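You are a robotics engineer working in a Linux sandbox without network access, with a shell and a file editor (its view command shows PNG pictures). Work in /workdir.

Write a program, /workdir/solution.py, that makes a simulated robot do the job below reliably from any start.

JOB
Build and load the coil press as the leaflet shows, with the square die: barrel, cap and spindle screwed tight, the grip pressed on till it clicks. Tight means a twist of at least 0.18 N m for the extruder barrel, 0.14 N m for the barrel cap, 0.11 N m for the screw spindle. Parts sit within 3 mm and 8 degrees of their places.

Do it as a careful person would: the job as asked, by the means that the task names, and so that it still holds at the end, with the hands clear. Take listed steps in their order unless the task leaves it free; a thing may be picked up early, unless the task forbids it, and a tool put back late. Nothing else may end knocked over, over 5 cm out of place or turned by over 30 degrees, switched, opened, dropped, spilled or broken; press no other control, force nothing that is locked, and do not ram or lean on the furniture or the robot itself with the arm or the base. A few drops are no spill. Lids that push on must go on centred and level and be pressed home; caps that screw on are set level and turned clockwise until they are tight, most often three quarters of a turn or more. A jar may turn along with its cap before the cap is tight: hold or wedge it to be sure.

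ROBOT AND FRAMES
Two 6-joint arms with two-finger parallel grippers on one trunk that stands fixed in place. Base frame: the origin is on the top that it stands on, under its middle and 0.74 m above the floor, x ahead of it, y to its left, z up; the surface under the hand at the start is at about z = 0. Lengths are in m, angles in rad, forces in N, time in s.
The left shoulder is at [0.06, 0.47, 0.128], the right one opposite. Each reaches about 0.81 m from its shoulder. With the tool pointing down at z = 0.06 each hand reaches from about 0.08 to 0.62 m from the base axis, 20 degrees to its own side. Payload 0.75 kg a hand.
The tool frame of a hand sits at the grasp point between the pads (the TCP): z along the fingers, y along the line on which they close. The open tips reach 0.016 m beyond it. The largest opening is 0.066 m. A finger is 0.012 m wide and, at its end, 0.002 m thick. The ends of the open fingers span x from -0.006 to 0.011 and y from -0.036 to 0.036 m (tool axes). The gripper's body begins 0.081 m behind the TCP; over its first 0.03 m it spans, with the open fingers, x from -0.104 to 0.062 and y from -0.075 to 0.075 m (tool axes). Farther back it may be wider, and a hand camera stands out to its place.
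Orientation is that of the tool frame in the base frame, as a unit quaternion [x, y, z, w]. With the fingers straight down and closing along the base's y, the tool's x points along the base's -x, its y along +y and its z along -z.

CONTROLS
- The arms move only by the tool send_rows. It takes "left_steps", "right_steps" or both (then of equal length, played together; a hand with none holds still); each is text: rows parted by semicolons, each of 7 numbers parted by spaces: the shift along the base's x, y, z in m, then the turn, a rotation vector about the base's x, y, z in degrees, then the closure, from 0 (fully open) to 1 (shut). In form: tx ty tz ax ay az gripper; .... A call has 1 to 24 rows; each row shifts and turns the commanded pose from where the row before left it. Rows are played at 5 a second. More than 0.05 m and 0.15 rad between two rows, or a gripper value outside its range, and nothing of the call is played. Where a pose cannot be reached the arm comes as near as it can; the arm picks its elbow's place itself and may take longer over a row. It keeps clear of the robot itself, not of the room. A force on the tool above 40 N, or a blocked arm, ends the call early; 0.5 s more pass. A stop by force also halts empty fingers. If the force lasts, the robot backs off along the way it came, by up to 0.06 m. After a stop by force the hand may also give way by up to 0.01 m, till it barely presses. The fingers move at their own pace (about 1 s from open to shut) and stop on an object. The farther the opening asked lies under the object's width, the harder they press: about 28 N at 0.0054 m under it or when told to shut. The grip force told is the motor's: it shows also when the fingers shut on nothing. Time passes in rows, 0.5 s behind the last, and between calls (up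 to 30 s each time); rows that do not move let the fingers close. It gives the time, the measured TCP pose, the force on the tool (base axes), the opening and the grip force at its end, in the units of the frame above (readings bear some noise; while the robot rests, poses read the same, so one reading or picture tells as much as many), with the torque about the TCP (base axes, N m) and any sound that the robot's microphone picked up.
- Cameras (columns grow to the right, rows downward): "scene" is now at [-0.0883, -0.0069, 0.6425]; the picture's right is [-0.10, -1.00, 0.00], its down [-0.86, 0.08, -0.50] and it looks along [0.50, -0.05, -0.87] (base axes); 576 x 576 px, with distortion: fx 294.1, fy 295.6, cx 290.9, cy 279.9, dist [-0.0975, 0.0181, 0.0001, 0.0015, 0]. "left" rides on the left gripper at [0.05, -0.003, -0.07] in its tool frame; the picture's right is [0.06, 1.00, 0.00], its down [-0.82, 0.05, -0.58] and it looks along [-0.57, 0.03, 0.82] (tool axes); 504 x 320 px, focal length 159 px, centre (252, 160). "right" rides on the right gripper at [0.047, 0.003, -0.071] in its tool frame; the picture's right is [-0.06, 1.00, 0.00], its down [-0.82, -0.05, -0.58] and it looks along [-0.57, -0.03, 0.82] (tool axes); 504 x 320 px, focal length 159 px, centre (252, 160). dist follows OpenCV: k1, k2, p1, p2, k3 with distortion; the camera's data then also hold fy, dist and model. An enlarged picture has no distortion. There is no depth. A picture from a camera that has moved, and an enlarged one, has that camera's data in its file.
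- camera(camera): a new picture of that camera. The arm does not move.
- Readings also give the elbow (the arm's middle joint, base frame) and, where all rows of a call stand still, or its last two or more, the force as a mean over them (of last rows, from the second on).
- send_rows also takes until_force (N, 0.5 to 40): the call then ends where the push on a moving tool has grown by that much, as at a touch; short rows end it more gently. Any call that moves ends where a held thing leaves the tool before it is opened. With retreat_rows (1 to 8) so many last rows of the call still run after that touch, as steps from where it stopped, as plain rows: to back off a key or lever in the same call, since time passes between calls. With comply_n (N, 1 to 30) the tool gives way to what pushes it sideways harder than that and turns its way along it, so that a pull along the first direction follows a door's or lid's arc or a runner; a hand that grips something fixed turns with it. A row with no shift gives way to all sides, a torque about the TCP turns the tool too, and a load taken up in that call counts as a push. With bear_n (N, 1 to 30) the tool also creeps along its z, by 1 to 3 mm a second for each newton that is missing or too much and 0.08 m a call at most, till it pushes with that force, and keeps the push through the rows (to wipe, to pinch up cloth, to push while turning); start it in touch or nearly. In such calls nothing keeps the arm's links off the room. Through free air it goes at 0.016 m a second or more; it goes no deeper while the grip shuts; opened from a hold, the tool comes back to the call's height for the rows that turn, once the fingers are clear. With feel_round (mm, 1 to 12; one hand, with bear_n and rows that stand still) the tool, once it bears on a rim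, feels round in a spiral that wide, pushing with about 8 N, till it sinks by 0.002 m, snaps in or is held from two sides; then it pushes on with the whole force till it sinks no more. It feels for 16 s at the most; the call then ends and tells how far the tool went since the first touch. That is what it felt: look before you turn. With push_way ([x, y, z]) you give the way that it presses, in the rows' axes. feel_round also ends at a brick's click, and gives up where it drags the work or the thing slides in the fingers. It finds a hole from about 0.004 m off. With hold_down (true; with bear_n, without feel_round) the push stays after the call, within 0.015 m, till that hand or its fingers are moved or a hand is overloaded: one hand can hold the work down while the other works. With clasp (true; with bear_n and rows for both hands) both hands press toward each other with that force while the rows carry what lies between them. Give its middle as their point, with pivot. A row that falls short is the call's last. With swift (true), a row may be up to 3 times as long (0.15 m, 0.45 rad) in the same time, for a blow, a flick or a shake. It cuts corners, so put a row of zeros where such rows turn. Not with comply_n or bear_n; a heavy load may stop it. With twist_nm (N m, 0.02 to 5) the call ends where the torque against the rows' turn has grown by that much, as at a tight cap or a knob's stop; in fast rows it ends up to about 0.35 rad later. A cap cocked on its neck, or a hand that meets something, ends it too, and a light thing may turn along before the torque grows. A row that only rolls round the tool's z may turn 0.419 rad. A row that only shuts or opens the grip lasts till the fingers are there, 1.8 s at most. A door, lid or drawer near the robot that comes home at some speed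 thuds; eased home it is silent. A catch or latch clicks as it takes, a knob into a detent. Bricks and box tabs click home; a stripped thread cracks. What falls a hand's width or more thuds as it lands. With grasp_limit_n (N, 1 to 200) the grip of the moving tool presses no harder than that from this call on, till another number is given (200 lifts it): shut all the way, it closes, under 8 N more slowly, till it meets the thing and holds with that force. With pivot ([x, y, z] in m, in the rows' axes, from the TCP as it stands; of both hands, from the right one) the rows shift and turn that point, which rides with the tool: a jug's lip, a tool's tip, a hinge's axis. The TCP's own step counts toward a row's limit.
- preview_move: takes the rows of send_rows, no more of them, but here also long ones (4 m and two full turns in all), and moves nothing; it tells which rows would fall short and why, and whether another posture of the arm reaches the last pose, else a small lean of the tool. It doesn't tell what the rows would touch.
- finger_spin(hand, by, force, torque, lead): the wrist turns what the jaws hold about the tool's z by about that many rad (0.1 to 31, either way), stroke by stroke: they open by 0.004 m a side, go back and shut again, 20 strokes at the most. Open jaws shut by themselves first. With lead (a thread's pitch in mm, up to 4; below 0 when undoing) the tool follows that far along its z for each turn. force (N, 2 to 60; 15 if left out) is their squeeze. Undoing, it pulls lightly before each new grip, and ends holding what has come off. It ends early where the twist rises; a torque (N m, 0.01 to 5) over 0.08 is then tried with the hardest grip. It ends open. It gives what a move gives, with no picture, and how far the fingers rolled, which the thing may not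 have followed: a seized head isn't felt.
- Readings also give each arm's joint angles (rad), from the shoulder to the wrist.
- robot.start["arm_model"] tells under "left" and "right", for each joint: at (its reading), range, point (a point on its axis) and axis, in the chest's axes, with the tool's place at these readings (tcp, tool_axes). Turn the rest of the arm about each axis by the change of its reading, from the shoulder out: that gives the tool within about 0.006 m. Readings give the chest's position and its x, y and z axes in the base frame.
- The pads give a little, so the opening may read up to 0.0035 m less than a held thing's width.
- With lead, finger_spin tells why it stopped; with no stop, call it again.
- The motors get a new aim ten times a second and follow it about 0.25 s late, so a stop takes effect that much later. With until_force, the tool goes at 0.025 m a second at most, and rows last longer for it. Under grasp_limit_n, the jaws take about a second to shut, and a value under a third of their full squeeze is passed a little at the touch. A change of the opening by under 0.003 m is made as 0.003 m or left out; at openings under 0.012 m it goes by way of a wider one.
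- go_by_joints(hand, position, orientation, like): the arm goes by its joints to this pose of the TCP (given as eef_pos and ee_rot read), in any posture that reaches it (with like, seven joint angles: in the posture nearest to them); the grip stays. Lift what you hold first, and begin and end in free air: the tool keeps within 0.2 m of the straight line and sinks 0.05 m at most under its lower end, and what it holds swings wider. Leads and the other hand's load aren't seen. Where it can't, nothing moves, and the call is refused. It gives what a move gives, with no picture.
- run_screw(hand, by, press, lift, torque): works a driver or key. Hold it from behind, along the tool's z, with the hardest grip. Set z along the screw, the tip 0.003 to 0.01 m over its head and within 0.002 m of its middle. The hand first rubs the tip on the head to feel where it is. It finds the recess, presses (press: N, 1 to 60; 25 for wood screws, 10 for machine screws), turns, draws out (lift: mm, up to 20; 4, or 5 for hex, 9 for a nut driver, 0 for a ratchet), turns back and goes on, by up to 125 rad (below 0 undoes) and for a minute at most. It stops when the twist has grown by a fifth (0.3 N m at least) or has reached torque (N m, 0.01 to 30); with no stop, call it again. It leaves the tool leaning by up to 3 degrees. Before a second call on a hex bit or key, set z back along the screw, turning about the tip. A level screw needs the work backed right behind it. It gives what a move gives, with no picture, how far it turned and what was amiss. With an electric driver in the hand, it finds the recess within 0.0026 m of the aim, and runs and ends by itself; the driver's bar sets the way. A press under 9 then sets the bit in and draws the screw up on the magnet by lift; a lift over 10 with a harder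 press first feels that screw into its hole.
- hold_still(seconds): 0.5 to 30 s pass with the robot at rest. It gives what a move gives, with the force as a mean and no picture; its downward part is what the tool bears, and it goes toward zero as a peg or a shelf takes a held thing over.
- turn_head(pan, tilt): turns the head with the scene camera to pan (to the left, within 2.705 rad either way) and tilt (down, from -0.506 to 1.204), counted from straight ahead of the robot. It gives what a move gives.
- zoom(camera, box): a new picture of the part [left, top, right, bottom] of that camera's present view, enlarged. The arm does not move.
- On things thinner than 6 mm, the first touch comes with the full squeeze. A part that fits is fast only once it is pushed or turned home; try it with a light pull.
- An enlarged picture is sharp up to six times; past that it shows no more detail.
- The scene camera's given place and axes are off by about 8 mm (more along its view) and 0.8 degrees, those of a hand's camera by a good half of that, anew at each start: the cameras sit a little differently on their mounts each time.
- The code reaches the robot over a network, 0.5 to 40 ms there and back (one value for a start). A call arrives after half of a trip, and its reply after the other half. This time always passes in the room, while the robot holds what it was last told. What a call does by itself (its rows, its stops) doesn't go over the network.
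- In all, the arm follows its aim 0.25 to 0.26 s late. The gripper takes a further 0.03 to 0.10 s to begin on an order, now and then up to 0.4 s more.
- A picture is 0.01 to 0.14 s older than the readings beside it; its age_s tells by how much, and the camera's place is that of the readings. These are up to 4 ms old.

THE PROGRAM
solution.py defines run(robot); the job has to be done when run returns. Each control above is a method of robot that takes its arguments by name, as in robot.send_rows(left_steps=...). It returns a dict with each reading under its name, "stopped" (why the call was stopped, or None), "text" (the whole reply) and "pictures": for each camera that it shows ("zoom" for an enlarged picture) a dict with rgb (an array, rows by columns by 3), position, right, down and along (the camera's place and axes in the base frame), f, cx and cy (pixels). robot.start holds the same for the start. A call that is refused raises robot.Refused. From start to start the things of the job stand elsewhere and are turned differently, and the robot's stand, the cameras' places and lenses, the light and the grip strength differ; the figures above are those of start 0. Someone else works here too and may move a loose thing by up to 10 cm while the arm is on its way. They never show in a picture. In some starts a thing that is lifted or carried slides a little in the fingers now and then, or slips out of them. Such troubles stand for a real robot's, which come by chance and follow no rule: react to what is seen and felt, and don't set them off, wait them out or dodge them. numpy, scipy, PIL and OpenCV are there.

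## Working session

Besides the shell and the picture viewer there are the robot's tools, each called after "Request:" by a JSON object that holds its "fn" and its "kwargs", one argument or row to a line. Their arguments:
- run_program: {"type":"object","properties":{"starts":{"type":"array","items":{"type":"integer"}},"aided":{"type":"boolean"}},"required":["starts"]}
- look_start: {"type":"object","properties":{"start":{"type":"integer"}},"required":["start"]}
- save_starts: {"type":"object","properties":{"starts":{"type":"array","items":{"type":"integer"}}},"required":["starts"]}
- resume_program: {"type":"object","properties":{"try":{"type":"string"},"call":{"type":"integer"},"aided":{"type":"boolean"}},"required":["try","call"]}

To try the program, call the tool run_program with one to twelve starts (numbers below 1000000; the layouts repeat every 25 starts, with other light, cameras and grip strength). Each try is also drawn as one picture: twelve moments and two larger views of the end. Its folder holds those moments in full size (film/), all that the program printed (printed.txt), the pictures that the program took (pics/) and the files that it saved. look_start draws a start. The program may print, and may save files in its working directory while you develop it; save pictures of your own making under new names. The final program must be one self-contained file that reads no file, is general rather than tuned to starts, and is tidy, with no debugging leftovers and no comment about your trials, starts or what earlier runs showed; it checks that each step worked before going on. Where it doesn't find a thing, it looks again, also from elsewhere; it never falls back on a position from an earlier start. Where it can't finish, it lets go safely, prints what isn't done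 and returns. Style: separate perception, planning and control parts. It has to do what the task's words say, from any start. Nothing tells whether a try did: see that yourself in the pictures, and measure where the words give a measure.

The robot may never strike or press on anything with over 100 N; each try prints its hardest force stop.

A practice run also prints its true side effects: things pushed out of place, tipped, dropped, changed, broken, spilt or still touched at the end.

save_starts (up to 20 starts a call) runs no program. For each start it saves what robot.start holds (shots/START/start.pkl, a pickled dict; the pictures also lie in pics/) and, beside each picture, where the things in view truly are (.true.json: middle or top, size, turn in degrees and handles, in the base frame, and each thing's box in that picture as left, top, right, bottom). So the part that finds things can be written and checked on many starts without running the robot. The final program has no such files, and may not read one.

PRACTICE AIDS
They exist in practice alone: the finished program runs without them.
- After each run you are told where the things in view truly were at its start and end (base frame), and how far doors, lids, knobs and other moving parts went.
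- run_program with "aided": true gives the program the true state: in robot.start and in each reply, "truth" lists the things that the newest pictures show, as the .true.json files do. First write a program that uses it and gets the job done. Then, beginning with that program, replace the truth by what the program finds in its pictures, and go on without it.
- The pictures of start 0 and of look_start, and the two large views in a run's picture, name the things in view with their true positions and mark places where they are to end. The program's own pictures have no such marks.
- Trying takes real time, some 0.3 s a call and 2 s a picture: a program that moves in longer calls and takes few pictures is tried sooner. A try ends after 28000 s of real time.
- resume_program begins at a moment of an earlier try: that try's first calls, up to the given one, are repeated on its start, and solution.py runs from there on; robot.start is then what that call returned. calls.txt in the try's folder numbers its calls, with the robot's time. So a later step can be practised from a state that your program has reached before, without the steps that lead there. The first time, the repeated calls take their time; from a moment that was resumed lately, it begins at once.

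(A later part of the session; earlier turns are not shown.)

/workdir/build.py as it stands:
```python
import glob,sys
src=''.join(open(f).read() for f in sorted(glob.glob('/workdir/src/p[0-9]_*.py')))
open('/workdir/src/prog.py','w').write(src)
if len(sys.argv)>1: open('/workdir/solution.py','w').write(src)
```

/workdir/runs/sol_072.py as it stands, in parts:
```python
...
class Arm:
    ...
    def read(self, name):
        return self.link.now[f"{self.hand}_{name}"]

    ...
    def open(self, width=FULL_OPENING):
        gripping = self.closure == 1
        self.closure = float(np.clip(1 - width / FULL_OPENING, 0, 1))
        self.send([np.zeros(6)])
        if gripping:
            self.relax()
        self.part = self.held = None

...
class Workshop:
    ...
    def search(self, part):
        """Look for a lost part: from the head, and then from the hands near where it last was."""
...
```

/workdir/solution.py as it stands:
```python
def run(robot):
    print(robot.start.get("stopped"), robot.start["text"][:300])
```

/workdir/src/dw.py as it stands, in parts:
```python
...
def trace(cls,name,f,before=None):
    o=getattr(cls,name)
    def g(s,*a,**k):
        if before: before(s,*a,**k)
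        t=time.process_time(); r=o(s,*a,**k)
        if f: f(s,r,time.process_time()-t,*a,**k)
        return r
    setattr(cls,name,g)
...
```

Request:
{"fn": "resume_program", "kwargs": {
  "try": "072_start1124",
  "call": 138
}}

```text
start 1124: the program ran to its end; ended at 373 s after 0 calls; force stops 0; side effects: none; picture: runs/074_start1124/film.png
truly, at the start (base frame, m): extruder stand middle [0.53, -0.075, 0.046], turned 90.0 degrees; sealing ring middle [0.49, -0.345, 0.023], turned 90.0 degrees; square die middle [0.58, -0.295, 0.023], turned 90.0 degrees; terracotta clay plug middle [0.394, -0.023, 0.024], turned 3.0 degrees; white clay plug middle [0.665, 0.101, 0.016], turned 88.0 degrees; extruder piston middle [0.653, 0.158, 0.016], turned -167.0 degrees; extruder barrel middle [0.373, -0.282, 0.032], turned -168.0 degrees; barrel cap middle [0.411, 0.054, 0.023], turned 67.0 degrees; screw spindle middle [0.408, 0.182, 0.024], turned 19.0 degrees; black hand grip middle [0.563, 0.222, 0.022], turned -84.0 degrees; coil press leaflet middle [0.214, 0.012, 0.133], turned 85.0 degrees; coil press ware board middle [0.51, -0.075, 0.02], turned 90.0 degrees; strap die middle [0.58, -0.225, 0.023], turned 90.0 degrees; round die middle [0.58, -0.365, 0.023], turned 90.0 degrees; teal t-shirt middle [0.382, 0.415, 0.035], its own corners (two of the hem, then the upper outer ends) [[0.462, 0.409, 0.002], [0.383, 0.389, 0.001], [0.364, 0.513, 0.001], [0.442, 0.341, 0.003]], the middle of its top edge [0.289, 0.467, 0.002], 18% lying open; blue towel middle [0.322, -0.541, 0.019], its own corners [[0.266, -0.623, 0.001], [0.216, -0.476, 0.002], [0.312, -0.466, 0.029], [0.437, -0.581, 0.001]], 25% lying open
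truly, at the end (base frame, m): extruder stand middle [0.53, -0.075, 0.046], turned 90.0 degrees; sealing ring middle [0.53, -0.075, 0.065], turned 70.0 degrees; square die middle [0.522, -0.185, 0.017], turned -18.0 degrees; terracotta clay plug middle [0.394, -0.023, 0.024], turned 3.0 degrees; white clay plug middle [0.665, 0.101, 0.016], turned 88.0 degrees; extruder piston middle [0.653, 0.158, 0.016], turned -167.0 degrees; extruder barrel middle [0.373, -0.284, 0.032], turned -148.0 degrees; barrel cap middle [0.411, 0.054, 0.023], turned 67.0 degrees; screw spindle middle [0.408, 0.182, 0.024], turned 19.0 degrees; black hand grip middle [0.563, 0.222, 0.022], turned -84.0 degrees; strap die middle [0.58, -0.225, 0.023], turned 90.0 degrees; coil press ware board middle [0.51, -0.075, 0.02], turned 90.0 degrees; round die middle [0.58, -0.365, 0.023], turned 90.0 degrees; teal t-shirt middle [0.382, 0.415, 0.035], its own corners (two of the hem, then the upper outer ends) [[0.462, 0.409, 0.002], [0.383, 0.389, 0.001], [0.364, 0.513, 0.001], [0.442, 0.341, 0.003]], the middle of its top edge [0.289, 0.467, 0.002], 18% lying open; folded teal t-shirt middle [0.546, 0.668, 0.031], turned 91.0 degrees; coil press leaflet middle [0.214, 0.012, 0.133], turned 85.0 degrees
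stopped in row 5 (right hand): the held thing left the tool; the commanded pose is now the measured one t: 373.4
left_eef_pos: [0.3053, 0.5836, 0.2846]
left_ee_rot: [-0.239, 0.971, -0.008, 0.02]
left_wrist_force: [-1.3, 0.7, -0.1]
left_moment: [0.0, 0.0, 0.01]
left_opening: 0.0661
left_finger_force: 0.1
left_joint angles: [-0.45, -0.302, 0.0, 1.698, 0.024, 1.71, 0.033]
left_elbow: [0.031, 0.456, 0.431
```

Request:
{"fn": "resume_program", "kwargs": {
  "try": "072_start1124",
  "call": 460
}}

```text
start 1124: the program ran to its end; ended at 1077 s after 0 calls; force stops 2, the hardest at 48 N; side effects: none; picture: runs/075_start1124/film.png
truly, at the start (base frame, m): extruder stand middle [0.53, -0.075, 0.046], turned 90.0 degrees; sealing ring middle [0.49, -0.345, 0.023], turned 90.0 degrees; square die middle [0.58, -0.295, 0.023], turned 90.0 degrees; terracotta clay plug middle [0.394, -0.023, 0.024], turned 3.0 degrees; white clay plug middle [0.665, 0.101, 0.016], turned 88.0 degrees; extruder piston middle [0.653, 0.158, 0.016], turned -167.0 degrees; extruder barrel middle [0.373, -0.282, 0.032], turned -168.0 degrees; barrel cap middle [0.411, 0.054, 0.023], turned 67.0 degrees; screw spindle middle [0.408, 0.182, 0.024], turned 19.0 degrees; black hand grip middle [0.563, 0.222, 0.022], turned -84.0 degrees; coil press leaflet middle [0.214, 0.012, 0.133], turned 85.0 degrees; coil press ware board middle [0.51, -0.075, 0.02], turned 90.0 degrees; strap die middle [0.58, -0.225, 0.023], turned 90.0 degrees; round die middle [0.58, -0.365, 0.023], turned 90.0 degrees; teal t-shirt middle [0.382, 0.415, 0.035], its own corners (two of the hem, then the upper outer ends) [[0.462, 0.409, 0.002], [0.383, 0.389, 0.001], [0.364, 0.513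, 0.001], [0.442, 0.341, 0.003]], the middle of its top edge [0.289, 0.467, 0.002], 18% lying open; blue towel middle [0.322, -0.541, 0.019], its own corners [[0.266, -0.623, 0.001], [0.216, -0.476, 0.002], [0.312, -0.466, 0.029], [0.437, -0.581, 0.001]], 25% lying open
truly, at the end (base frame, m): extruder stand middle [0.53, -0.075, 0.046], turned 90.0 degrees; sealing ring middle [0.53, -0.076, 0.065], turned 70.0 degrees; square die middle [0.53, -0.172, 0.017], turned -41.0 degrees; terracotta clay plug middle [0.394, -0.023, 0.024], turned 3.0 degrees; white clay plug middle [0.441, -0.014, 0.024], turned -120.0 degrees; extruder piston middle [0.671, 0.084, 0.01], turned -127.0 degrees; extruder barrel middle [0.374, -0.286, 0.031], turned -106.0 degrees; barrel cap middle [0.411, 0.054, 0.023], turned 67.0 degrees; screw spindle middle [0.408, 0.182, 0.024], turned 19.0 degrees; black hand grip middle [0.563, 0.222, 0.022], turned -84.0 degrees; blue towel middle [0.322, -0.541, 0.019], its own corners [[0.266, -0.623, 0.001], [0.216, -0.476, 0.002], [0.312, -0.466, 0.029], [0.437, -0.581, 0.001]], 25% lying open; teal t-shirt middle [0.382, 0.415, 0.035], its own corners (two of the hem, then the upper outer ends) [[0.462, 0.409, 0.002], [0.383, 0.389, 0.001], [0.364, 0.513, 0.001], [0.442, 0.341, 0.003]], the middle of its top edge [0.289, 0.467, 0.002], 18% lying open; round die middle [0.58, -0.365, 0.023], turned 90.0 degrees; folded teal t-shirt middle [0.546, 0.668, 0.031], turned 91.0 degrees; strap die middle [0.58, -0.225, 0.023], turned 90.0 degrees; folded teal t-shirt middle [0.537, 0.663, 0.01], turned 89.0 degrees
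None 2.23 times; it has an f, cx and cy of its own
```

```bash
cd /workdir && python build.py x && cmp solution.py runs/sol_072.py; cat > /tmp/t.py <<'EOF'
import re,glob
for f in sorted(glob.glob('runs/0[5-7]*/trace.txt')):
    L=open(f).read().split('\n')
    for i,l in enumerate(L):
        if 'STOP' in l and 'torque grew' not in l and 'left the tool' not in l:
            ctx=[x for x in L[:i] if re.search(r'=====|PICK|LEAD|HOOK|LAY|stroke|led in|picked',x)][-1]
            print(f[5:-10],l[:120].replace('STOP stopped in ',''),'|',' '.join(ctx.split()[2:7]))
EOF
python /tmp/t.py | cut -c1-190 | tail -50
```

```text
053_start167 #91 t245 row 5 (right hand): the force on the tool passed its limit at 40 N (the readings are from after | HOOK r lean 1 ahead
053_start167 #109 t270 row 5 (right hand): the force on the tool passed its limit at 40 N (the readings are from afte | HOOK r lean 2 ahead
053_start167 #126 t294 row 5 (right hand): the force on the tool passed its limit at 40 N (the readings are from afte | HOOK r lean 3 ahead
053_start167 #139 t314 row 5 (right hand): the force on the tool passed its limit at 40 N (the readings are from afte | HOOK r lean 3 ahead
053_start167 #157 t338 row 6 (right hand): the force on the tool passed its limit at 40 N (the readings are from afte | HOOK r lean 3 ahead
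053_start167 #198 t400 row 6 (right hand): the force on the tool passed its limit at 40 N (the readings are from afte | HOOK r lean 2 ahead
053_start177 #751 t1632 row 4 (right hand): the force on the tool passed its limit at 40 N (the readings are from aft | led in 0 [-1.6 -1.0
053_start188 #95 t270 row 6 (left hand): the force on the tool passed its limit at 40 N (the readings are from after  | HOOK l lean 2 ahead
053_start194 #296 t632 row 8 (left hand): the force on the tool passed its limit at 40 N (the readings are from after | LEAD l white clay plug
054_start180 #436 t814 row 8 (left hand): the force on the tool passed its limit at 40 N (the readings are from after | LEAD l terracotta clay plug
054_start180 #453 t834 row 9 (left hand): the force on the tool passed its limit at 40 N (the readings are from after | LEAD l terracotta clay plug
054_start212 #741 t1540 row 3 (right hand): the force on the tool passed its limit at 40 N (the readings are from aft | led in 0 [-0.0 0.6
055_start235 #549 t1199 row 7 (left hand): the force on the tool passed its limit at 40 N (the readings are from afte | led in 0.5 [7.4 5.7
055_start235 #827 t1823 row 3 (left hand): the force on the tool passed its limit at 40 N (the readings are from afte | led in 0 [1.5 -0.9
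055_start238 #350 t792 row 2 (right hand): the force on the tool passed its limit at 47 N (the readings are from afte | PICK r barrel cap cost
055_start239 #540 t1218 row 2 (left hand): the force on the tool passed its limit at 40 N (the readings are from afte | PICK l screw spindle cost
063_start403 #609 t1374 row 7 (left hand): the force on the tool passed its limit at 40 N (the readings are from afte | led in 0.5 [3.0 1.5
063_start403 #611 t1378 row 3 (left hand): the force on the tool passed its limit at 40 N (the readings are from afte | led in 0.5 [3.0 1.5
063_start403 #613 t1383 row 5 (left hand): the force on the tool passed its limit at 40 N (the readings are from afte | led in 0.5 [3.0 1.5
063_start403 #615 t1387 row 4 (left hand): the force on the tool passed its limit at 40 N (the readings are from afte | led in 0.5 [3.0 1.5
063_start403 #617 t1391 row 4 (left hand): the force on the tool passed its limit at 40 N (the readings are from afte | led in 0.5 [3.0 1.5
063_start403 #619 t1408 row 6 (left hand): the force on the tool passed its limit at 40 N (the readings are from afte | LAY l screw spindle [418.2
063_start403 #621 t1423 row 5 (left hand): the force on the tool passed its limit at 40 N (the readings are from afte | LAY l screw spindle [418.2
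063_start411 #193 t492 row 24 (right hand): the force on the tool passed its limit at 40 N (the readings are from aft | LAY r extruder barrel [414.9
066_start428 #192 t542 row 4 (right hand): the force on the tool passed its limit at 40 N (the readings are from afte | LAY r black hand grip
071_start1030 #445 t908 row 8 (left hand): the force on the tool passed its limit at 40 N (the readings are from after | LEAD l terracotta clay plug
071_start1047 #332 t745 row 8 (left hand): the force on the tool passed its limit at 40 N (the readings are from after | LEAD l white clay plug
071_start1047 #346 t764 row 15 (left hand): the force on the tool passed its limit at 40 N (the readings are from afte | LEAD l white clay plug
```

Request:
{"fn": "run_program", "kwargs": {
  "starts": [1109,1110,1111,1112,1113,1114,1115,1116,1117,1118,1119,1121]
}}

```text
start 1109: the program ran to its end; ended at 1163 s after 532 calls; force stops 0; side effects: none; picture: runs/076_start1109/film.png
truly, at the start (base frame, m): extruder stand middle [0.53, -0.075, 0.046], turned 90.0 degrees; sealing ring middle [0.49, -0.345, 0.023], turned 90.0 degrees; square die middle [0.58, -0.295, 0.023], turned 90.0 degrees; terracotta clay plug middle [0.366, 0.078, 0.018], turned -86.0 degrees; white clay plug middle [0.353, -0.031, 0.016], turned -88.0 degrees; extruder piston middle [0.529, 0.118, 0.022], turned 167.0 degrees; extruder barrel middle [0.406, -0.397, 0.036], turned -83.0 degrees; barrel cap middle [0.669, 0.166, 0.011], turned 14.0 degrees; screw spindle middle [0.481, 0.269, 0.017], turned 105.0 degrees; black hand grip middle [0.591, 0.23, 0.022], turned 100.0 degrees; folded teal t-shirt middle [0.546, 0.668, 0.031], turned 91.0 degrees; folded teal t-shirt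 middle [0.537, 0.663, 0.01], turned 89.0 degrees; coil press leaflet middle [0.223, -0.061, 0.133], turned 89.0 degrees; strap die middle [0.58, -0.225, 0.023], turned 90.0 degrees; teal t-shirt middle [0.382, 0.415, 0.035], its own corners (two of the hem, then the upper outer ends) [[0.462, 0.409, 0.002], [0.383, 0.389, 0.001], [0.364, 0.513, 0.001], [0.442, 0.341, 0.003]], the middle of its top edge [0.289, 0.467, 0.002], 18% lying open; round die middle [0.58, -0.365, 0.023], turned 90.0 degrees
truly, at the end (base frame, m): extruder stand middle [0.531, -0.076, 0.046], turned 91.0 degrees; sealing ring middle [0.531, -0.076, 0.064], turned 116.0 degrees; extruder piston middle [0.531, -0.075, 0.144], turned 103.0 degrees; extruder barrel middle [0.531, -0.076, 0.114], turned 32.0 degrees; barrel cap middle [0.669, 0.166, 0.011], turned 14.0 degrees; screw spindle middle [0.483, 0.27, 0.017], turned 77.0 degrees; black hand grip middle [0.591, 0.23, 0.022], turned 100.0 degrees; blue towel middle [0.322, -0.541, 0.019], its own corners [[0.266, -0.623, 0.001], [0.216, -0.476, 0.002], [0.312, -0.466, 0.029], [0.437, -0.581, 0.001]], 25% lying open; teal t-shirt middle [0.382, 0.415, 0.035], its own corners (two of the hem, then the upper outer ends) [[0.462, 0.409, 0.002], [0.383, 0.389, 0.001], [0.364, 0.513, 0.001], [0.442, 0.341, 0.003]], the middle of its top edge [0.289, 0.467, 0.002], 18% lying open; folded teal t-shirt middle [0.546, 0.668, 0.031], turned 91.0 degrees; folded teal t-shirt middle [0.537, 0.663, 0.01], turned 89.0 degrees; round die middle [0.58, -0.365, 0.023], turned 90.0 degrees
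The sealing ring is not in its seat.
The sealing ring is in place.
The square die is in place.
The extruder barrel is down and turns no more under a twist of 0.23 N m.
The extruder barrel is in place.
The terracotta clay plug is in place.
The white clay plug is in place.
The extruder piston is in place.
Trouble: no hand can take the barrel cap as it lies.
Trouble: no hand can take the barrel cap as it lies.
Trouble: no hand can take the barrel cap as it lies.
Trouble: no hand can take the barrel cap as it lies.
Trouble: no hand can take the barrel cap as it lies.
Trouble: no hand can take the barrel cap as it lies.
Trouble: no hand can take the barrel cap as it lies.
Trouble: no hand can take the barrel cap as it lies.
Trouble: no hand can take the barrel cap as it lies.
Trouble: no hand can take the barrel cap as it lies.
Trouble: no hand can take the barrel cap as it lies.
Trouble: no hand can take the barrel cap as it lies.
Trouble: no hand can take the barrel cap as it lies.
Trouble: no hand can take the barrel cap as it lies.
Trouble: no hand can take the barrel cap as it lies.
Stopped: the barrel cap could not be built in. Not built in: barrel cap, screw spindle, black hand grip.

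start 1110: the program ran to its end; ended at 1613 s after 675 calls; force stops 1, the hardest at 40 N; side effects: none; picture: runs/076_start1110/film.png
truly, at the start (base frame, m): extruder stand middle [0.479, -0.107, 0.046], turned 155.0 degrees; sealing ring middle [0.49, -0.345, 0.023], turned 90.0 degrees; square die middle [0.58, -0.295, 0.023], turned 90.0 degrees; terracotta clay plug middle [0.675, 0.029, 0.012], turned -36.0 degrees; white clay plug middle [0.417, 0.027, 0.024], turned 37.0 degrees; extruder piston middle [0.503, 0.048, 0.022], turned -107.0 degrees; extruder barrel middle [0.652, -0.33, 0.032], turned 6.0 degrees; barrel cap middle [0.408, 0.11, 0.023], turned 134.0 degrees; screw spindle middle [0.331, 0.238, 0.012], turned 159.0 degrees; black hand grip middle [0.583, 0.225, 0.022], turned -102.0 degrees; coil press leaflet middle [0.206, -0.119, 0.133], turned 102.0 degrees; coil press ware board middle [0.51, -0.075, 0.02], turned 90.0 degrees; strap die middle [0.58, -0.225, 0.023], turned 90.0 degrees; blue towel middle [0.322, -0.541, 0.019], its own corners [[0.266, -0.623, 0.001], [0.216, -0.476, 0.002], [0.312, -0.466, 0.029], [0.437, -0.581, 0.001]], 25% lying open; round die middle [0.58, -0.365, 0.023], turned 90.0 degrees; teal t-shirt middle [0.382, 0.415, 0.035], its own corners (two of the hem, then the upper outer ends) [[0.462, 0.409, 0.002], [0.383, 0.389, 0.001], [0.364, 0.513, 0.001], [0.442, 0.341, 0.003]], the middle of its top edge [0.289, 0.467, 0.002], 18% lying open
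truly, at the end (base frame, m): extruder stand middle [0.477, -0.108, 0.046], turned 156.0 degrees; sealing ring middle [0.477, -0.108, 0.064], turned 87.0 degrees; terracotta clay plug middle [0.478, -0.109, 0.098], turned -66.0 degrees; white clay plug middle [0.477, -0.107, 0.122], turned 11.0 degrees; extruder piston middle [0.477, -0.109, 0.144], turned -127.0 degrees; extruder barrel middle [0.477, -0.108, 0.114], turned 25.0 degrees; barrel cap middle [0.477, -0.108, 0.162], turned -23.0 degrees; screw spindle middle [0.477, -0.108, 0.193], turned 137.0 degrees; black hand grip middle [0.477, -0.108, 0.227], turned -65.0 degrees; blue towel middle [0.322, -0.541, 0.019], its own corners [[0.266, -0.623, 0.001], [0.216, -0.476, 0.002], [0.312, -0.466, 0.029], [0.437, -0.581, 0.001]], 25% lying open; teal t-shirt middle [0.382, 0.415, 0.035], its own corners (two of the hem, then the upper outer ends) [[0.462, 0.409, 0.002], [0.383, 0.389, 0.001], [0.364, 0.513, 0.001], [0.442, 0.341, 0.003]], the middle of its top edge [0.289, 0.467, 0.002], 18% lying open; folded teal t-shirt middle [0.546, 0.668, 0.031], turned 91.0 degrees; folded teal t-shirt middle [0.537, 0.663, 0.01], turned 89.0 degrees; round die middle [0.579, -0.366, 0.023], turned 90.0 degrees
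The sealing ring is in place.
The square die is in place.
The extruder barrel is down and turns no more under a twist of 0.23 N m.
The extruder barrel is in place.
The terracotta clay plug is in place.
The white clay plug is in place.
The extruder piston is in place.
The barrel cap is down and turns no more under a twist of 0.18 N m.
The barrel cap is in place.
The screw spindle stayed on the rim.
The screw spindle is down and turns no more under a twist of 0.14 N m.
The screw spindle is in place.
The black hand grip stayed on the rim.
The black hand grip is in place.
The coil press is built and loaded.

start 1111: the program ran to its end; ended at 1807 s after 755 calls; force stops 0; side effects: none; picture: runs/076_start1111/film.png
truly, at the start (base frame, m): extruder stand middle [0.53, -0.087, 0.046], turned -75.0 degrees; sealing ring middle [0.49, -0.345, 0.023], turned 90.0 degrees; square die middle [0.58, -0.295, 0.023], turned 90.0 degrees; terracotta clay plug middle [0.382, -0.143, 0.024], turned -175.0 degrees; white clay plug middle [0.398, -0.04, 0.024], turned 90.0 degrees; extruder piston middle [0.467, 0.14, 0.022], turned 71.0 degrees; extruder barrel middle [0.415, -0.238, 0.037], turned 154.0 degrees; barrel cap middle [0.637, 0.146, 0.023], turned -128.0 degrees; screw spindle middle [0.519, 0.258, 0.021], turned 53.0 degrees; black hand grip middle [0.578, 0.281, 0.018], turned -175.0 degrees; coil press leaflet middle [0.241, -0.05, 0.133], turned 92.0 degrees; strap die middle [0.58, -0.225, 0.023], turned 90.0 degrees; coil press ware board middle [0.51, -0.075, 0.02], turned 90.0 degrees; round die middle [0.58, -0.365, 0.023], turned 90.0 degrees; blue towel middle [0.322, -0.541, 0.019], its own corners [[0.266, -0.623,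 0.001], [0.216, -0.476, 0.002], [0.312, -0.466, 0.029], [0.437, -0.581, 0.001]], 25% lying open
truly, at the end (base frame, m): extruder stand middle [0.529, -0.087, 0.046], turned -75.0 degrees; sealing ring middle [0.529, -0.088, 0.064], turned 84.0 degrees; square die middle [0.529, -0.088, 0.081], turned -163.0 degrees; terracotta clay plug middle [0.529, -0.086, 0.098], turned 67.0 degrees; white clay plug middle [0.529, -0.088, 0.122], turned 38.0 degrees; extruder piston middle [0.528, -0.087, 0.144], turned -22.0 degrees; extruder barrel middle [0.529, -0.087, 0.114], turned 149.0 degrees; barrel cap middle [0.529, -0.087, 0.161], turned -23.0 degrees; screw spindle middle [0.529, -0.087, 0.193], turned -139.0 degrees; black hand grip middle [0.529, -0.087, 0.227], turned 2.0 degrees; blue towel middle [0.322, -0.541, 0.019], its own corners [[0.266, -0.623, 0.001], [0.216, -0.476, 0.002], [0.312, -0.466, 0.029], [0.437, -0.581, 0.001]], 25% lying open; teal t-shirt middle [0.382, 0.415, 0.035], its own corners (two of the hem, then the upper outer ends) [[0.462, 0.409, 0.002], [0.383, 0.389, 0.001], [0.364, 0.513, 0.001], [0.442, 0.341, 0.003]], the middle of its top edge [0.289, 0.467, 0.002], 18% lying open; folded teal t-shirt middle [0.546, 0.668, 0.031], turned 91.0 degrees; folded teal t-shirt middle [0.537, 0.663, 0.01], turned 89.0 degrees; round die middle [0.58, -0.365, 0.023], turned 90.0 degrees
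The sealing ring is in place.
The square die is in place.
Trouble: the extruder barrel is not where it was seen.
The extruder barrel is down and turns no more under a twist of 0.23 N m.
The extruder barrel is in place.
The terracotta clay plug is in place.
The white clay plug is in place.
The extruder piston is in place.
The barrel cap is down and turns no more under a twist of 0.18 N m.
The barrel cap is in place.
The screw spindle is down and turns no more under a twist of 0.14 N m.
The screw spindle is in place.
The black hand grip stayed on the rim.
The black hand grip is in place.
The coil press is built and loaded.

start 1112: the program ran to its end; ended at 1695 s after 739 calls; force stops 0; side effects: none; picture: runs/076_start1112/film.png
truly, at the start (base frame, m): extruder stand middle [0.553, -0.066, 0.046], turned -95.0 degrees; sealing ring middle [0.49, -0.345, 0.023], turned 90.0 degrees; square die middle [0.58, -0.295, 0.023], turned 90.0 degrees; terracotta clay plug middle [0.428, -0.029, 0.024], turned -89.0 degrees; white clay plug middle [0.381, -0.001, 0.024], turned -92.0 degrees; extruder piston middle [0.554, 0.083, 0.022], turned 142.0 degrees; extruder barrel middle [0.5, -0.445, 0.031], turned -87.0 degrees; barrel cap middle [0.475, 0.068, 0.023], turned -42.0 degrees; screw spindle middle [0.36, 0.3, 0.012], turned 92.0 degrees; black hand grip middle [0.539, 0.176, 0.022], turned -65.0 degrees; coil press leaflet middle [0.24, -0.025, 0.133], turned 91.0 degrees; coil press ware board middle [0.51, -0.075, 0.02], turned 90.0 degrees; strap die middle [0.58, -0.225, 0.023], turned 90.0 degrees; round die middle [0.58, -0.365, 0.023], turned 90.0 degrees; teal t-shirt middle [0.382, 0.415, 0.035], its own corners (two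 of the hem, then the upper outer ends) [[0.462, 0.409, 0.002], [0.383, 0.389, 0.001], [0.364, 0.513, 0.001], [0.442, 0.341, 0.003]], the middle of its top edge [0.289, 0.467, 0.002], 18% lying open
truly, at the end (base frame, m): extruder stand middle [0.551, -0.067, 0.046], turned -95.0 degrees; sealing ring middle [0.551, -0.068, 0.064], turned 9.0 degrees; terracotta clay plug middle [0.552, -0.067, 0.098], turned -154.0 degrees; white clay plug middle [0.551, -0.067, 0.122], turned -175.0 degrees; extruder piston middle [0.551, -0.067, 0.144], turned 22.0 degrees; extruder barrel middle [0.551, -0.067, 0.114], turned 58.0 degrees; barrel cap middle [0.551, -0.067, 0.161], turned 143.0 degrees; screw spindle middle [0.551, -0.067, 0.193], turned 45.0 degrees; black hand grip middle [0.551, -0.067, 0.227], turned -147.0 degrees; blue towel middle [0.322, -0.541, 0.019], its own corners [[0.266, -0.623, 0.001], [0.216, -0.476, 0.002], [0.312, -0.466, 0.029], [0.437, -0.581, 0.001]], 25% lying open; teal t-shirt middle [0.382, 0.415, 0.035], its own corners (two of the hem, then the upper outer ends) [[0.462, 0.409, 0.002], [0.383, 0.389, 0.001], [0.364, 0.513, 0.001], [0.442, 0.341, 0.003]], the middle of its top edge [0.289, 0.467, 0.002], 18% lying open; folded teal t-shirt middle [0.546, 0.668, 0.031], turned 91.0 degrees; folded teal t-shirt middle [0.537, 0.663, 0.01], turned 89.0 degrees; round die middle [0.579, -0.366, 0.023], turned 90.0 degrees
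The sealing ring is in place.
The square die is in place.
The extruder barrel is down and turns no more under a twist of 0.23 N m.
The extruder barrel is in place.
The terracotta clay plug is in place.
The white clay plug is in place.
The extruder piston is in place.
The barrel cap is down and turns no more under a twist of 0.18 N m.
The barrel cap is in place.
The screw spindle is down and turns no more under a twist of 0.14 N m.
The screw spindle is in place.
The black hand grip is in place.
The coil press is built and loaded.

start 1113: the program ran to its end; ended at 1339 s after 608 calls; force stops 1, the hardest at 57 N; side effects: none; picture: runs/076_start1113/film.png
truly, at the start (base frame, m): extruder stand middle [0.15, -0.051, 0.046], turned -111.0 degrees; sealing ring middle [0.21, 0.245, 0.023], turned -90.0 degrees; square die middle [0.12, 0.195, 0.023], turned -90.0 degrees; terracotta clay plug middle [0.295, 0.002, 0.024], turned 165.0 degrees; white clay plug middle [0.31, -0.113, 0.024], turned 72.0 degrees; extruder piston middle [0.149, -0.203, 0.022], turned 116.0 degrees; extruder barrel middle [0.209, 0.125, 0.037], turned -134.0 degrees; barrel cap middle [0.03, -0.27, 0.011], turned 174.0 degrees; screw spindle middle [0.361, -0.302, 0.012], turned -21.0 degrees; black hand grip middle [0.185, -0.291, 0.022], turned 80.0 degrees; coil press leaflet middle [0.484, 0.014, 0.133], turned -87.0 degrees; coil press ware board middle [0.19, -0.025, 0.02], turned -90.0 degrees; strap die middle [0.12, 0.125, 0.023], turned -90.0 degrees; round die middle [0.12, 0.265, 0.023], turned -90.0 degrees; teal t-shirt middle [0.318, -0.515, 0.035], its own corners (two of the hem, then the upper outer ends) [[0.238, -0.509, 0.002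], [0.317, -0.489, 0.001], [0.336, -0.613, 0.001], [0.258, -0.442, 0.003]], the middle of its top edge [0.411, -0.567, 0.002], 18% lying open; blue towel middle [0.377, 0.441, 0.019], its own corners [[0.434, 0.523, 0.001], [0.484, 0.376, 0.002], [0.388, 0.366, 0.029], [0.263, 0.481, 0.001]], 25% lying open
truly, at the end (base frame, m): extruder stand middle [0.15, -0.052, 0.046], turned -111.0 degrees; sealing ring middle [0.15, -0.051, 0.064], turned -125.0 degrees; terracotta clay plug middle [0.151, -0.052, 0.098], turned 173.0 degrees; white clay plug middle [0.149, -0.052, 0.122], turned 94.0 degrees; extruder barrel middle [0.15, -0.052, 0.114], turned -47.0 degrees; barrel cap middle [0.15, -0.052, 0.161], turned -4.0 degrees; screw spindle middle [0.15, -0.052, 0.193], turned -20.0 degrees; black hand grip middle [0.15, -0.052, 0.227], turned -53.0 degrees; teal t-shirt middle [0.318, -0.515, 0.035], its own corners (two of the hem, then the upper outer ends) [[0.238, -0.509, 0.002], [0.317, -0.489, 0.001], [0.336, -0.613, 0.001], [0.258, -0.442, 0.003]], the middle of its top edge [0.411, -0.567, 0.002], 18% lying open; blue towel middle [0.377, 0.441, 0.019], its own corners [[0.434, 0.523, 0.001], [0.484, 0.376, 0.002], [0.388, 0.366, 0.029], [0.263, 0.481, 0.001]], 25% lying open; folded teal t-shirt middle [0.155, -0.768, 0.031], turned -89.0 degrees; folded teal t-shirt middle [0.163, -0.763, 0.01], turned -91.0 degrees
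The sealing ring is in place.
The square die is in place.
The extruder barrel is down and turns no more under a twist of 0.23 N m.
The extruder barrel is in place.
The terracotta clay plug is in place.
The white clay plug is in place.
The extruder piston is in place.
The barrel cap is down and turns no more under a twist of 0.18 N m.
The barrel cap is in place.
The screw spindle is down and turns no more under a twist of 0.14 N m.
The screw spindle is in place.
The black hand grip is in place.
The coil press is built and loaded.

start 1114: the program ran to its end; ended at 1855 s after 790 calls; force stops 1, the hardest at 40 N; side effects: none; picture: runs/076_start1114/film.png
truly, at the start (base frame, m): extruder stand middle [0.548, -0.069, 0.046], turned 91.0 degrees; sealing ring middle [0.511, -0.34, 0.023], turned 91.0 degrees; square die middle [0.6, -0.289, 0.023], turned 91.0 degrees; terracotta clay plug middle [0.432, -0.081, 0.024], turned 103.0 degrees; white clay plug middle [0.608, 0.137, 0.024], turned 83.0 degrees; extruder piston middle [0.385, 0.133, 0.016], turned 15.0 degrees; extruder barrel middle [0.41, -0.244, 0.032], turned 65.0 degrees; barrel cap middle [0.682, 0.097, 0.011], turned -104.0 degrees; screw spindle middle [0.449, 0.255, 0.024], turned -93.0 degrees; black hand grip middle [0.542, 0.208, 0.022], turned 130.0 degrees; coil press leaflet middle [0.217, -0.03, 0.133], turned 96.0 degrees; coil press ware board middle [0.528, -0.069, 0.02], turned 91.0 degrees; teal t-shirt middle [0.382, 0.415, 0.035], its own corners (two of the hem, then the upper outer ends) [[0.462, 0.409, 0.002], [0.383, 0.389, 0.001], [0.364, 0.513, 0.001], [0.442, 0.341, 0.003]], the middle of its top edge [0.289, 0.467, 0.002], 18% lying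 open; strap die middle [0.6, -0.219, 0.023], turned 91.0 degrees; round die middle [0.601, -0.359, 0.023], turned 91.0 degrees; blue towel middle [0.322, -0.541, 0.019], its own corners [[0.266, -0.623, 0.001], [0.216, -0.476, 0.002], [0.312, -0.466, 0.029], [0.437, -0.581, 0.001]], 25% lying open
truly, at the end (base frame, m): extruder stand middle [0.546, -0.069, 0.046], turned 91.0 degrees; sealing ring middle [0.547, -0.07, 0.064], turned -142.0 degrees; square die middle [0.546, -0.07, 0.081], turned 92.0 degrees; terracotta clay plug middle [0.546, -0.07, 0.098], turned 32.0 degrees; white clay plug middle [0.547, -0.07, 0.122], turned 21.0 degrees; extruder piston middle [0.547, -0.07, 0.144], turned 94.0 degrees; extruder barrel middle [0.546, -0.069, 0.114], turned -169.0 degrees; barrel cap middle [0.546, -0.069, 0.161], turned -1.0 degrees; screw spindle middle [0.546, -0.069, 0.193], turned -129.0 degrees; black hand grip middle [0.546, -0.069, 0.227], turned 90.0 degrees; blue towel middle [0.322, -0.541, 0.019], its own corners [[0.266, -0.623, 0.001], [0.216, -0.476, 0.002], [0.312, -0.466, 0.029], [0.437, -0.581, 0.001]], 25% lying open; teal t-shirt middle [0.382, 0.415, 0.035], its own corners (two of the hem, then the upper outer ends) [[0.462, 0.409, 0.002], [0.383, 0.389, 0.001], [0.364, 0.513, 0.001], [0.442, 0.341, 0.003]], the middle of its top edge [0.289, 0.467, 0.002], 18% lying open; folded teal t-shirt middle [0.546, 0.668, 0.031], turned 91.0 degrees; folded teal t-shirt middle [0.537, 0.663, 0.01], turned 89.0 degrees
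The sealing ring is in place.
The square die is in place.
Trouble: the extruder barrel is not where it was seen.
The extruder barrel is down and turns no more before the fingers slip.
The extruder barrel is in place.
The terracotta clay plug is in place.
The white clay plug is in place.
The extruder piston is in place.
The barrel cap is down and turns no more under a twist of 0.18 N m.
The barrel cap is in place.
The screw spindle is down and turns no more under a twist of 0.14 N m.
The screw spindle is in place.
The black hand grip stayed on the rim.
The black hand grip is in place.
The coil press is built and loaded.

start 1115: the program ran to its end; ended at 1756 s after 758 calls; force stops 0; side effects: none; picture: runs/076_start1115/film.png
truly, at the start (base frame, m): extruder stand middle [0.601, 0.149, 0.045], turned -8.0 degrees; sealing ring middle [0.485, -0.344, 0.023], turned 89.0 degrees; square die middle [0.576, -0.295, 0.023], turned 89.0 degrees; terracotta clay plug middle [0.352, 0.06, 0.016], turned 85.0 degrees; white clay plug middle [0.639, 0.034, 0.024], turned 112.0 degrees; extruder piston middle [0.438, 0.0, 0.022], turned 28.0 degrees; extruder barrel middle [0.403, -0.245, 0.037], turned -139.0 degrees; barrel cap middle [0.439, 0.123, 0.023], turned 2.0 degrees; screw spindle middle [0.407, 0.18, 0.024], turned -118.0 degrees; black hand grip middle [0.572, 0.278, 0.018], turned 115.0 degrees; coil press leaflet middle [0.223, -0.082, 0.133], turned 88.0 degrees; coil press ware board middle [0.509, -0.074, 0.02], turned 89.0 degrees; strap die middle [0.577, -0.225, 0.023], turned 89.0 degrees; teal t-shirt middle [0.382, 0.415, 0.035], its own corners (two of the hem, then the upper outer ends) [[0.462, 0.409, 0.002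], [0.383, 0.389, 0.001], [0.364, 0.513, 0.001], [0.442, 0.341, 0.003]], the middle of its top edge [0.289, 0.467, 0.002], 18% lying open; round die middle [0.575, -0.365, 0.023], turned 89.0 degrees
truly, at the end (base frame, m): extruder stand middle [0.599, 0.147, 0.045], turned -12.0 degrees; sealing ring middle [0.6, 0.148, 0.063], turned -113.0 degrees; terracotta clay plug middle [0.601, 0.148, 0.097], turned 118.0 degrees; white clay plug middle [0.602, 0.148, 0.121], turned 107.0 degrees; extruder barrel middle [0.601, 0.147, 0.113], turned 1.0 degrees; barrel cap middle [0.602, 0.147, 0.16], turned -72.0 degrees; screw spindle middle [0.603, 0.147, 0.192], turned 136.0 degrees; black hand grip middle [0.603, 0.147, 0.226], turned 31.0 degrees; blue towel middle [0.322, -0.541, 0.019], its own corners [[0.266, -0.623, 0.001], [0.216, -0.476, 0.002], [0.312, -0.466, 0.029], [0.437, -0.581, 0.001]], 25% lying open; teal t-shirt middle [0.382, 0.415, 0.035], its own corners (two of the hem, then the upper outer ends) [[0.462, 0.409, 0.002], [0.383, 0.389, 0.001], [0.364, 0.513, 0.001], [0.442, 0.341, 0.003]], the middle of its top edge [0.289, 0.467, 0.002], 18% lying open; folded teal t-shirt middle [0.546, 0.668, 0.031], turned 91.0 degrees; folded teal t-shirt middle [0.537, 0.663, 0.01], turned 89.0 degrees; round die middle [0.575, -0.364, 0.023], turned 89.0 degrees
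The sealing ring stayed on the rim.
The sealing ring is in place.
The square die is in place.
The extruder barrel is down and turns no more under a twist of 0.23 N m.
The extruder barrel is in place.
The terracotta clay plug is in place.
The white clay plug is in place.
The extruder piston is in place.
The barrel cap is down and turns no more under a twist of 0.18 N m.
The barrel cap is in place.
The screw spindle is down and turns no more under a twist of 0.14 N m.
The screw spindle is in place.
The black hand grip is in place.
The coil press is built and loaded.

start 1116: the program ran to its end; ended at 1834 s after 784 calls; force stops 0; side effects: none; picture: runs/076_start1116/film.png
truly, at the start (base frame, m): extruder stand middle [0.53, -0.075, 0.046], turned 90.0 degrees; sealing ring middle [0.49, -0.345, 0.023], turned 90.0 degrees; square die middle [0.58, -0.295, 0.023], turned 90.0 degrees; terracotta clay plug middle [0.419, 0.005, 0.024], turned -152.0 degrees; white clay plug middle [0.389, 0.146, 0.024], turned 22.0 degrees; extruder piston middle [0.486, 0.157, 0.022], turned 19.0 degrees; extruder barrel middle [0.413, -0.293, 0.037], turned -29.0 degrees; barrel cap middle [0.495, 0.064, 0.023], turned 24.0 degrees; screw spindle middle [0.488, 0.209, 0.024], turned 133.0 degrees; black hand grip middle [0.651, 0.189, 0.019], turned -112.0 degrees; coil press leaflet middle [0.221, -0.064, 0.133], turned 89.0 degrees; coil press ware board middle [0.51, -0.075, 0.02], turned 90.0 degrees; strap die middle [0.58, -0.225, 0.023], turned 90.0 degrees; teal t-shirt middle [0.382, 0.415, 0.035], its own corners (two of the hem, then the upper outer ends) [[0.462, 0.409, 0.002], [0.383, 0.389, 0.001], [0.364, 0.513, 0.001], [0.442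, 0.341, 0.003]], the middle of its top edge [0.289, 0.467, 0.002], 18% lying open; round die middle [0.58, -0.365, 0.023], turned 90.0 degrees; blue towel middle [0.322, -0.541, 0.019], its own corners [[0.266, -0.623, 0.001], [0.216, -0.476, 0.002], [0.312, -0.466, 0.029], [0.437, -0.581, 0.001]], 25% lying open
truly, at the end (base frame, m): extruder stand middle [0.53, -0.073, 0.046], turned 89.0 degrees; sealing ring middle [0.53, -0.074, 0.064], turned 8.0 degrees; terracotta clay plug middle [0.531, -0.074, 0.098], turned 161.0 degrees; white clay plug middle [0.531, -0.073, 0.122], turned -60.0 degrees; extruder piston middle [0.53, -0.073, 0.144], turned -36.0 degrees; extruder barrel middle [0.53, -0.073, 0.114], turned -3.0 degrees; barrel cap middle [0.53, -0.073, 0.161], turned 179.0 degrees; screw spindle middle [0.53, -0.073, 0.193], turned -141.0 degrees; black hand grip middle [0.53, -0.073, 0.227], turned 122.0 degrees; blue towel middle [0.322, -0.541, 0.019], its own corners [[0.266, -0.623, 0.001], [0.216, -0.476, 0.002], [0.312, -0.466, 0.029], [0.437, -0.581, 0.001]], 25% lying open; teal t-shirt middle [0.382, 0.415, 0.035], its own corners (two of the hem, then the upper outer ends) [[0.462, 0.409, 0.002], [0.383, 0.389, 0.001], [0.364, 0.513, 0.001], [0.442, 0.341, 0.003]], the middle of its top edge [0.289, 0.467, 0.002], 18% lying open; folded teal t-shirt middle [0.546, 0.668, 0.031], turned 91.0 degrees; folded teal t-shirt middle [0.537, 0.663, 0.01], turned 89.0 degrees; round die middle [0.58, -0.365, 0.023], turned 90.0 degrees
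Trouble: stopped in row 14 (right hand): the held thing left the tool; the commanded pose is now the measured one.
Trouble: the sealing ring slipped out of the fingers.
Trouble: stopped in row 8 (right hand): the held thing left the tool; the commanded pose is now the measured one.
Trouble: the sealing ring slipped out of the fingers.
The sealing ring is not in its seat.
The sealing ring is in place.
The square die is in place.
The extruder barrel is down and turns no more under a twist of 0.23 N m.
The extruder barrel is in place.
The terracotta clay plug is in place.
The white clay plug is in place.
Trouble: the extruder piston is not where it was seen.
The extruder piston is in place.
The barrel cap is down and turns no more under a twist of 0.18 N m.
The barrel cap is in place.
The screw spindle is down and turns no more under a twist of 0.14 N m.
The screw spindle is in place.
The black hand grip is in place.
The coil press is built and loaded.

start 1117: the program ran to its end; ended at 1351 s after 498 calls; force stops 0; side effects: none; picture: runs/076_start1117/film.png
truly, at the start (base frame, m): extruder stand middle [0.458, -0.138, 0.046], turned 168.0 degrees; sealing ring middle [0.49, -0.345, 0.023], turned 90.0 degrees; square die middle [0.58, -0.295, 0.023], turned 90.0 degrees; terracotta clay plug middle [0.413, 0.012, 0.024], turned 33.0 degrees; white clay plug middle [0.405, 0.127, 0.024], turned -30.0 degrees; extruder piston middle [0.664, 0.041, 0.01], turned 132.0 degrees; extruder barrel middle [0.388, -0.332, 0.032], turned 78.0 degrees; barrel cap middle [0.474, 0.154, 0.023], turned 17.0 degrees; screw spindle middle [0.475, 0.235, 0.024], turned -27.0 degrees; black hand grip middle [0.622, 0.198, 0.022], turned -170.0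 degrees; coil press leaflet middle [0.245, -0.033, 0.133], turned 89.0 degrees; coil press ware board middle [0.51, -0.075, 0.02], turned 90.0 degrees; strap die middle [0.58, -0.225, 0.023], turned 90.0 degrees; round die middle [0.58, -0.365, 0.023], turned 90.0 degrees; blue towel middle [0.322, -0.541, 0.019], its own corners [[0.266, -0.623, 0.001], [0.216, -0.476, 0.002], [0.312, -0.466, 0.029], [0.437, -0.581, 0.001]], 25% lying open; teal t-shirt middle [0.382, 0.415, 0.035], its own corners (two of the hem, then the upper outer ends) [[0.462, 0.409, 0.002], [0.383, 0.389, 0.001], [0.364, 0.513, 0.001], [0.442, 0.341, 0.003]], the middle of its top edge [0.289, 0.467, 0.002], 18% lying open
truly, at the end (base frame, m): extruder stand middle [0.458, -0.138, 0.046], turned 168.0 degrees; sealing ring middle [0.457, -0.137, 0.064], turned 112.0 degrees; terracotta clay plug middle [0.458, -0.137, 0.098], turned 12.0 degrees; white clay plug middle [0.458, -0.138, 0.122], turned -62.0 degrees; extruder piston middle [0.664, 0.041, 0.01], turned 132.0 degrees; extruder barrel middle [0.458, -0.138, 0.114], turned -3.0 degrees; barrel cap middle [0.474, 0.154, 0.023], turned 17.0 degrees; screw spindle middle [0.475, 0.235, 0.024], turned -27.0 degrees; black hand grip middle [0.622, 0.198, 0.022], turned -170.0 degrees; blue towel middle [0.322, -0.541, 0.019], its own corners [[0.266, -0.623, 0.001], [0.216, -0.476, 0.002], [0.312, -0.466, 0.029], [0.437, -0.581, 0.001]], 25% lying open; teal t-shirt middle [0.382, 0.415, 0.035], its own corners (two of the hem, then the upper outer ends) [[0.462, 0.409, 0.002], [0.383, 0.389, 0.001], [0.364, 0.513, 0.001], [0.442, 0.341, 0.003]], the middle of its top edge [0.289, 0.467, 0.002], 18% lying open; folded teal t-shirt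 middle [0.546, 0.668, 0.031], turned 91.0 degrees; folded teal t-shirt middle [0.537, 0.663, 0.01], turned 89.0 degrees; round die middle [0.58, -0.365, 0.023], turned 90.0 degrees
The sealing ring is in place.
The square die is in place.
The extruder barrel is down and turns no more under a twist of 0.23 N m.
The extruder barrel is in place.
The terracotta clay plug is in place.
The white clay plug is in place.
Trouble: no hand can take the extruder piston as it lies.
Trouble: no hand can take the extruder piston as it lies.
Trouble: no hand can take the extruder piston as it lies.
Trouble: no hand can take the extruder piston as it lies.
Trouble: no hand can take the extruder piston as it lies.
Trouble: no hand can take the extruder piston as it lies.
Trouble: no hand can take the extruder piston as it lies.
Trouble: no hand can take the extruder piston as it lies.
Trouble: no hand can take the extruder piston as it lies.
Trouble: no hand can take the extruder piston as it lies.
Trouble: no hand can take the extruder piston as it lies.
Trouble: no hand can take the extruder piston as it lies.
Trouble: no hand can take the extruder piston as it lies.
Trouble: no hand can take the extruder piston as it lies.
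Trouble: no hand can take the extruder piston as it lies.
Stopped: the extruder piston could not be built in. Not built in: extruder piston, barrel cap, screw spindle, black hand grip.

start 1118: the program ran to its end; ended at 1737 s after 739 calls; force stops 0; side effects: none; picture: runs/076_start1118/film.png
truly, at the start (base frame, m): extruder stand middle [0.55, -0.076, 0.046], turned 96.0 degrees; sealing ring middle [0.539, -0.348, 0.023], turned 96.0 degrees; square die middle [0.623, -0.289, 0.023], turned 96.0 degrees; terracotta clay plug middle [0.621, 0.066, 0.024], turned 7.0 degrees; white clay plug middle [0.407, -0.037, 0.024], turned 112.0 degrees; extruder piston middle [0.523, 0.138, 0.022], turned -25.0 degrees; extruder barrel middle [0.447, -0.297, 0.037], turned 125.0 degrees; barrel cap middle [0.408, 0.116, 0.023], turned -68.0 degrees; screw spindle middle [0.527, 0.237, 0.024], turned 2.0 degrees; black hand grip middle [0.461, 0.262, 0.021], turned -5.0 degrees; coil press leaflet middle [0.232, 0.031, 0.133], turned 88.0 degrees; coil press ware board middle [0.53, -0.078, 0.02], turned 96.0 degrees; blue towel middle [0.322, -0.541, 0.019], its own corners [[0.266, -0.623, 0.001], [0.216, -0.476, 0.002], [0.312, -0.466, 0.029], [0.437, -0.581, 0.001]], 25% lying open; teal t-shirt middle [0.382, 0.415, 0.035], its own corners (two of the hem, then the upper outer ends) [[0.462, 0.409, 0.002], [0.383, 0.389, 0.001], [0.364, 0.513, 0.001], [0.442, 0.341, 0.003]], the middle of its top edge [0.289, 0.467, 0.002], 18% lying open; strap die middle [0.616, -0.22, 0.023], turned 96.0 degrees
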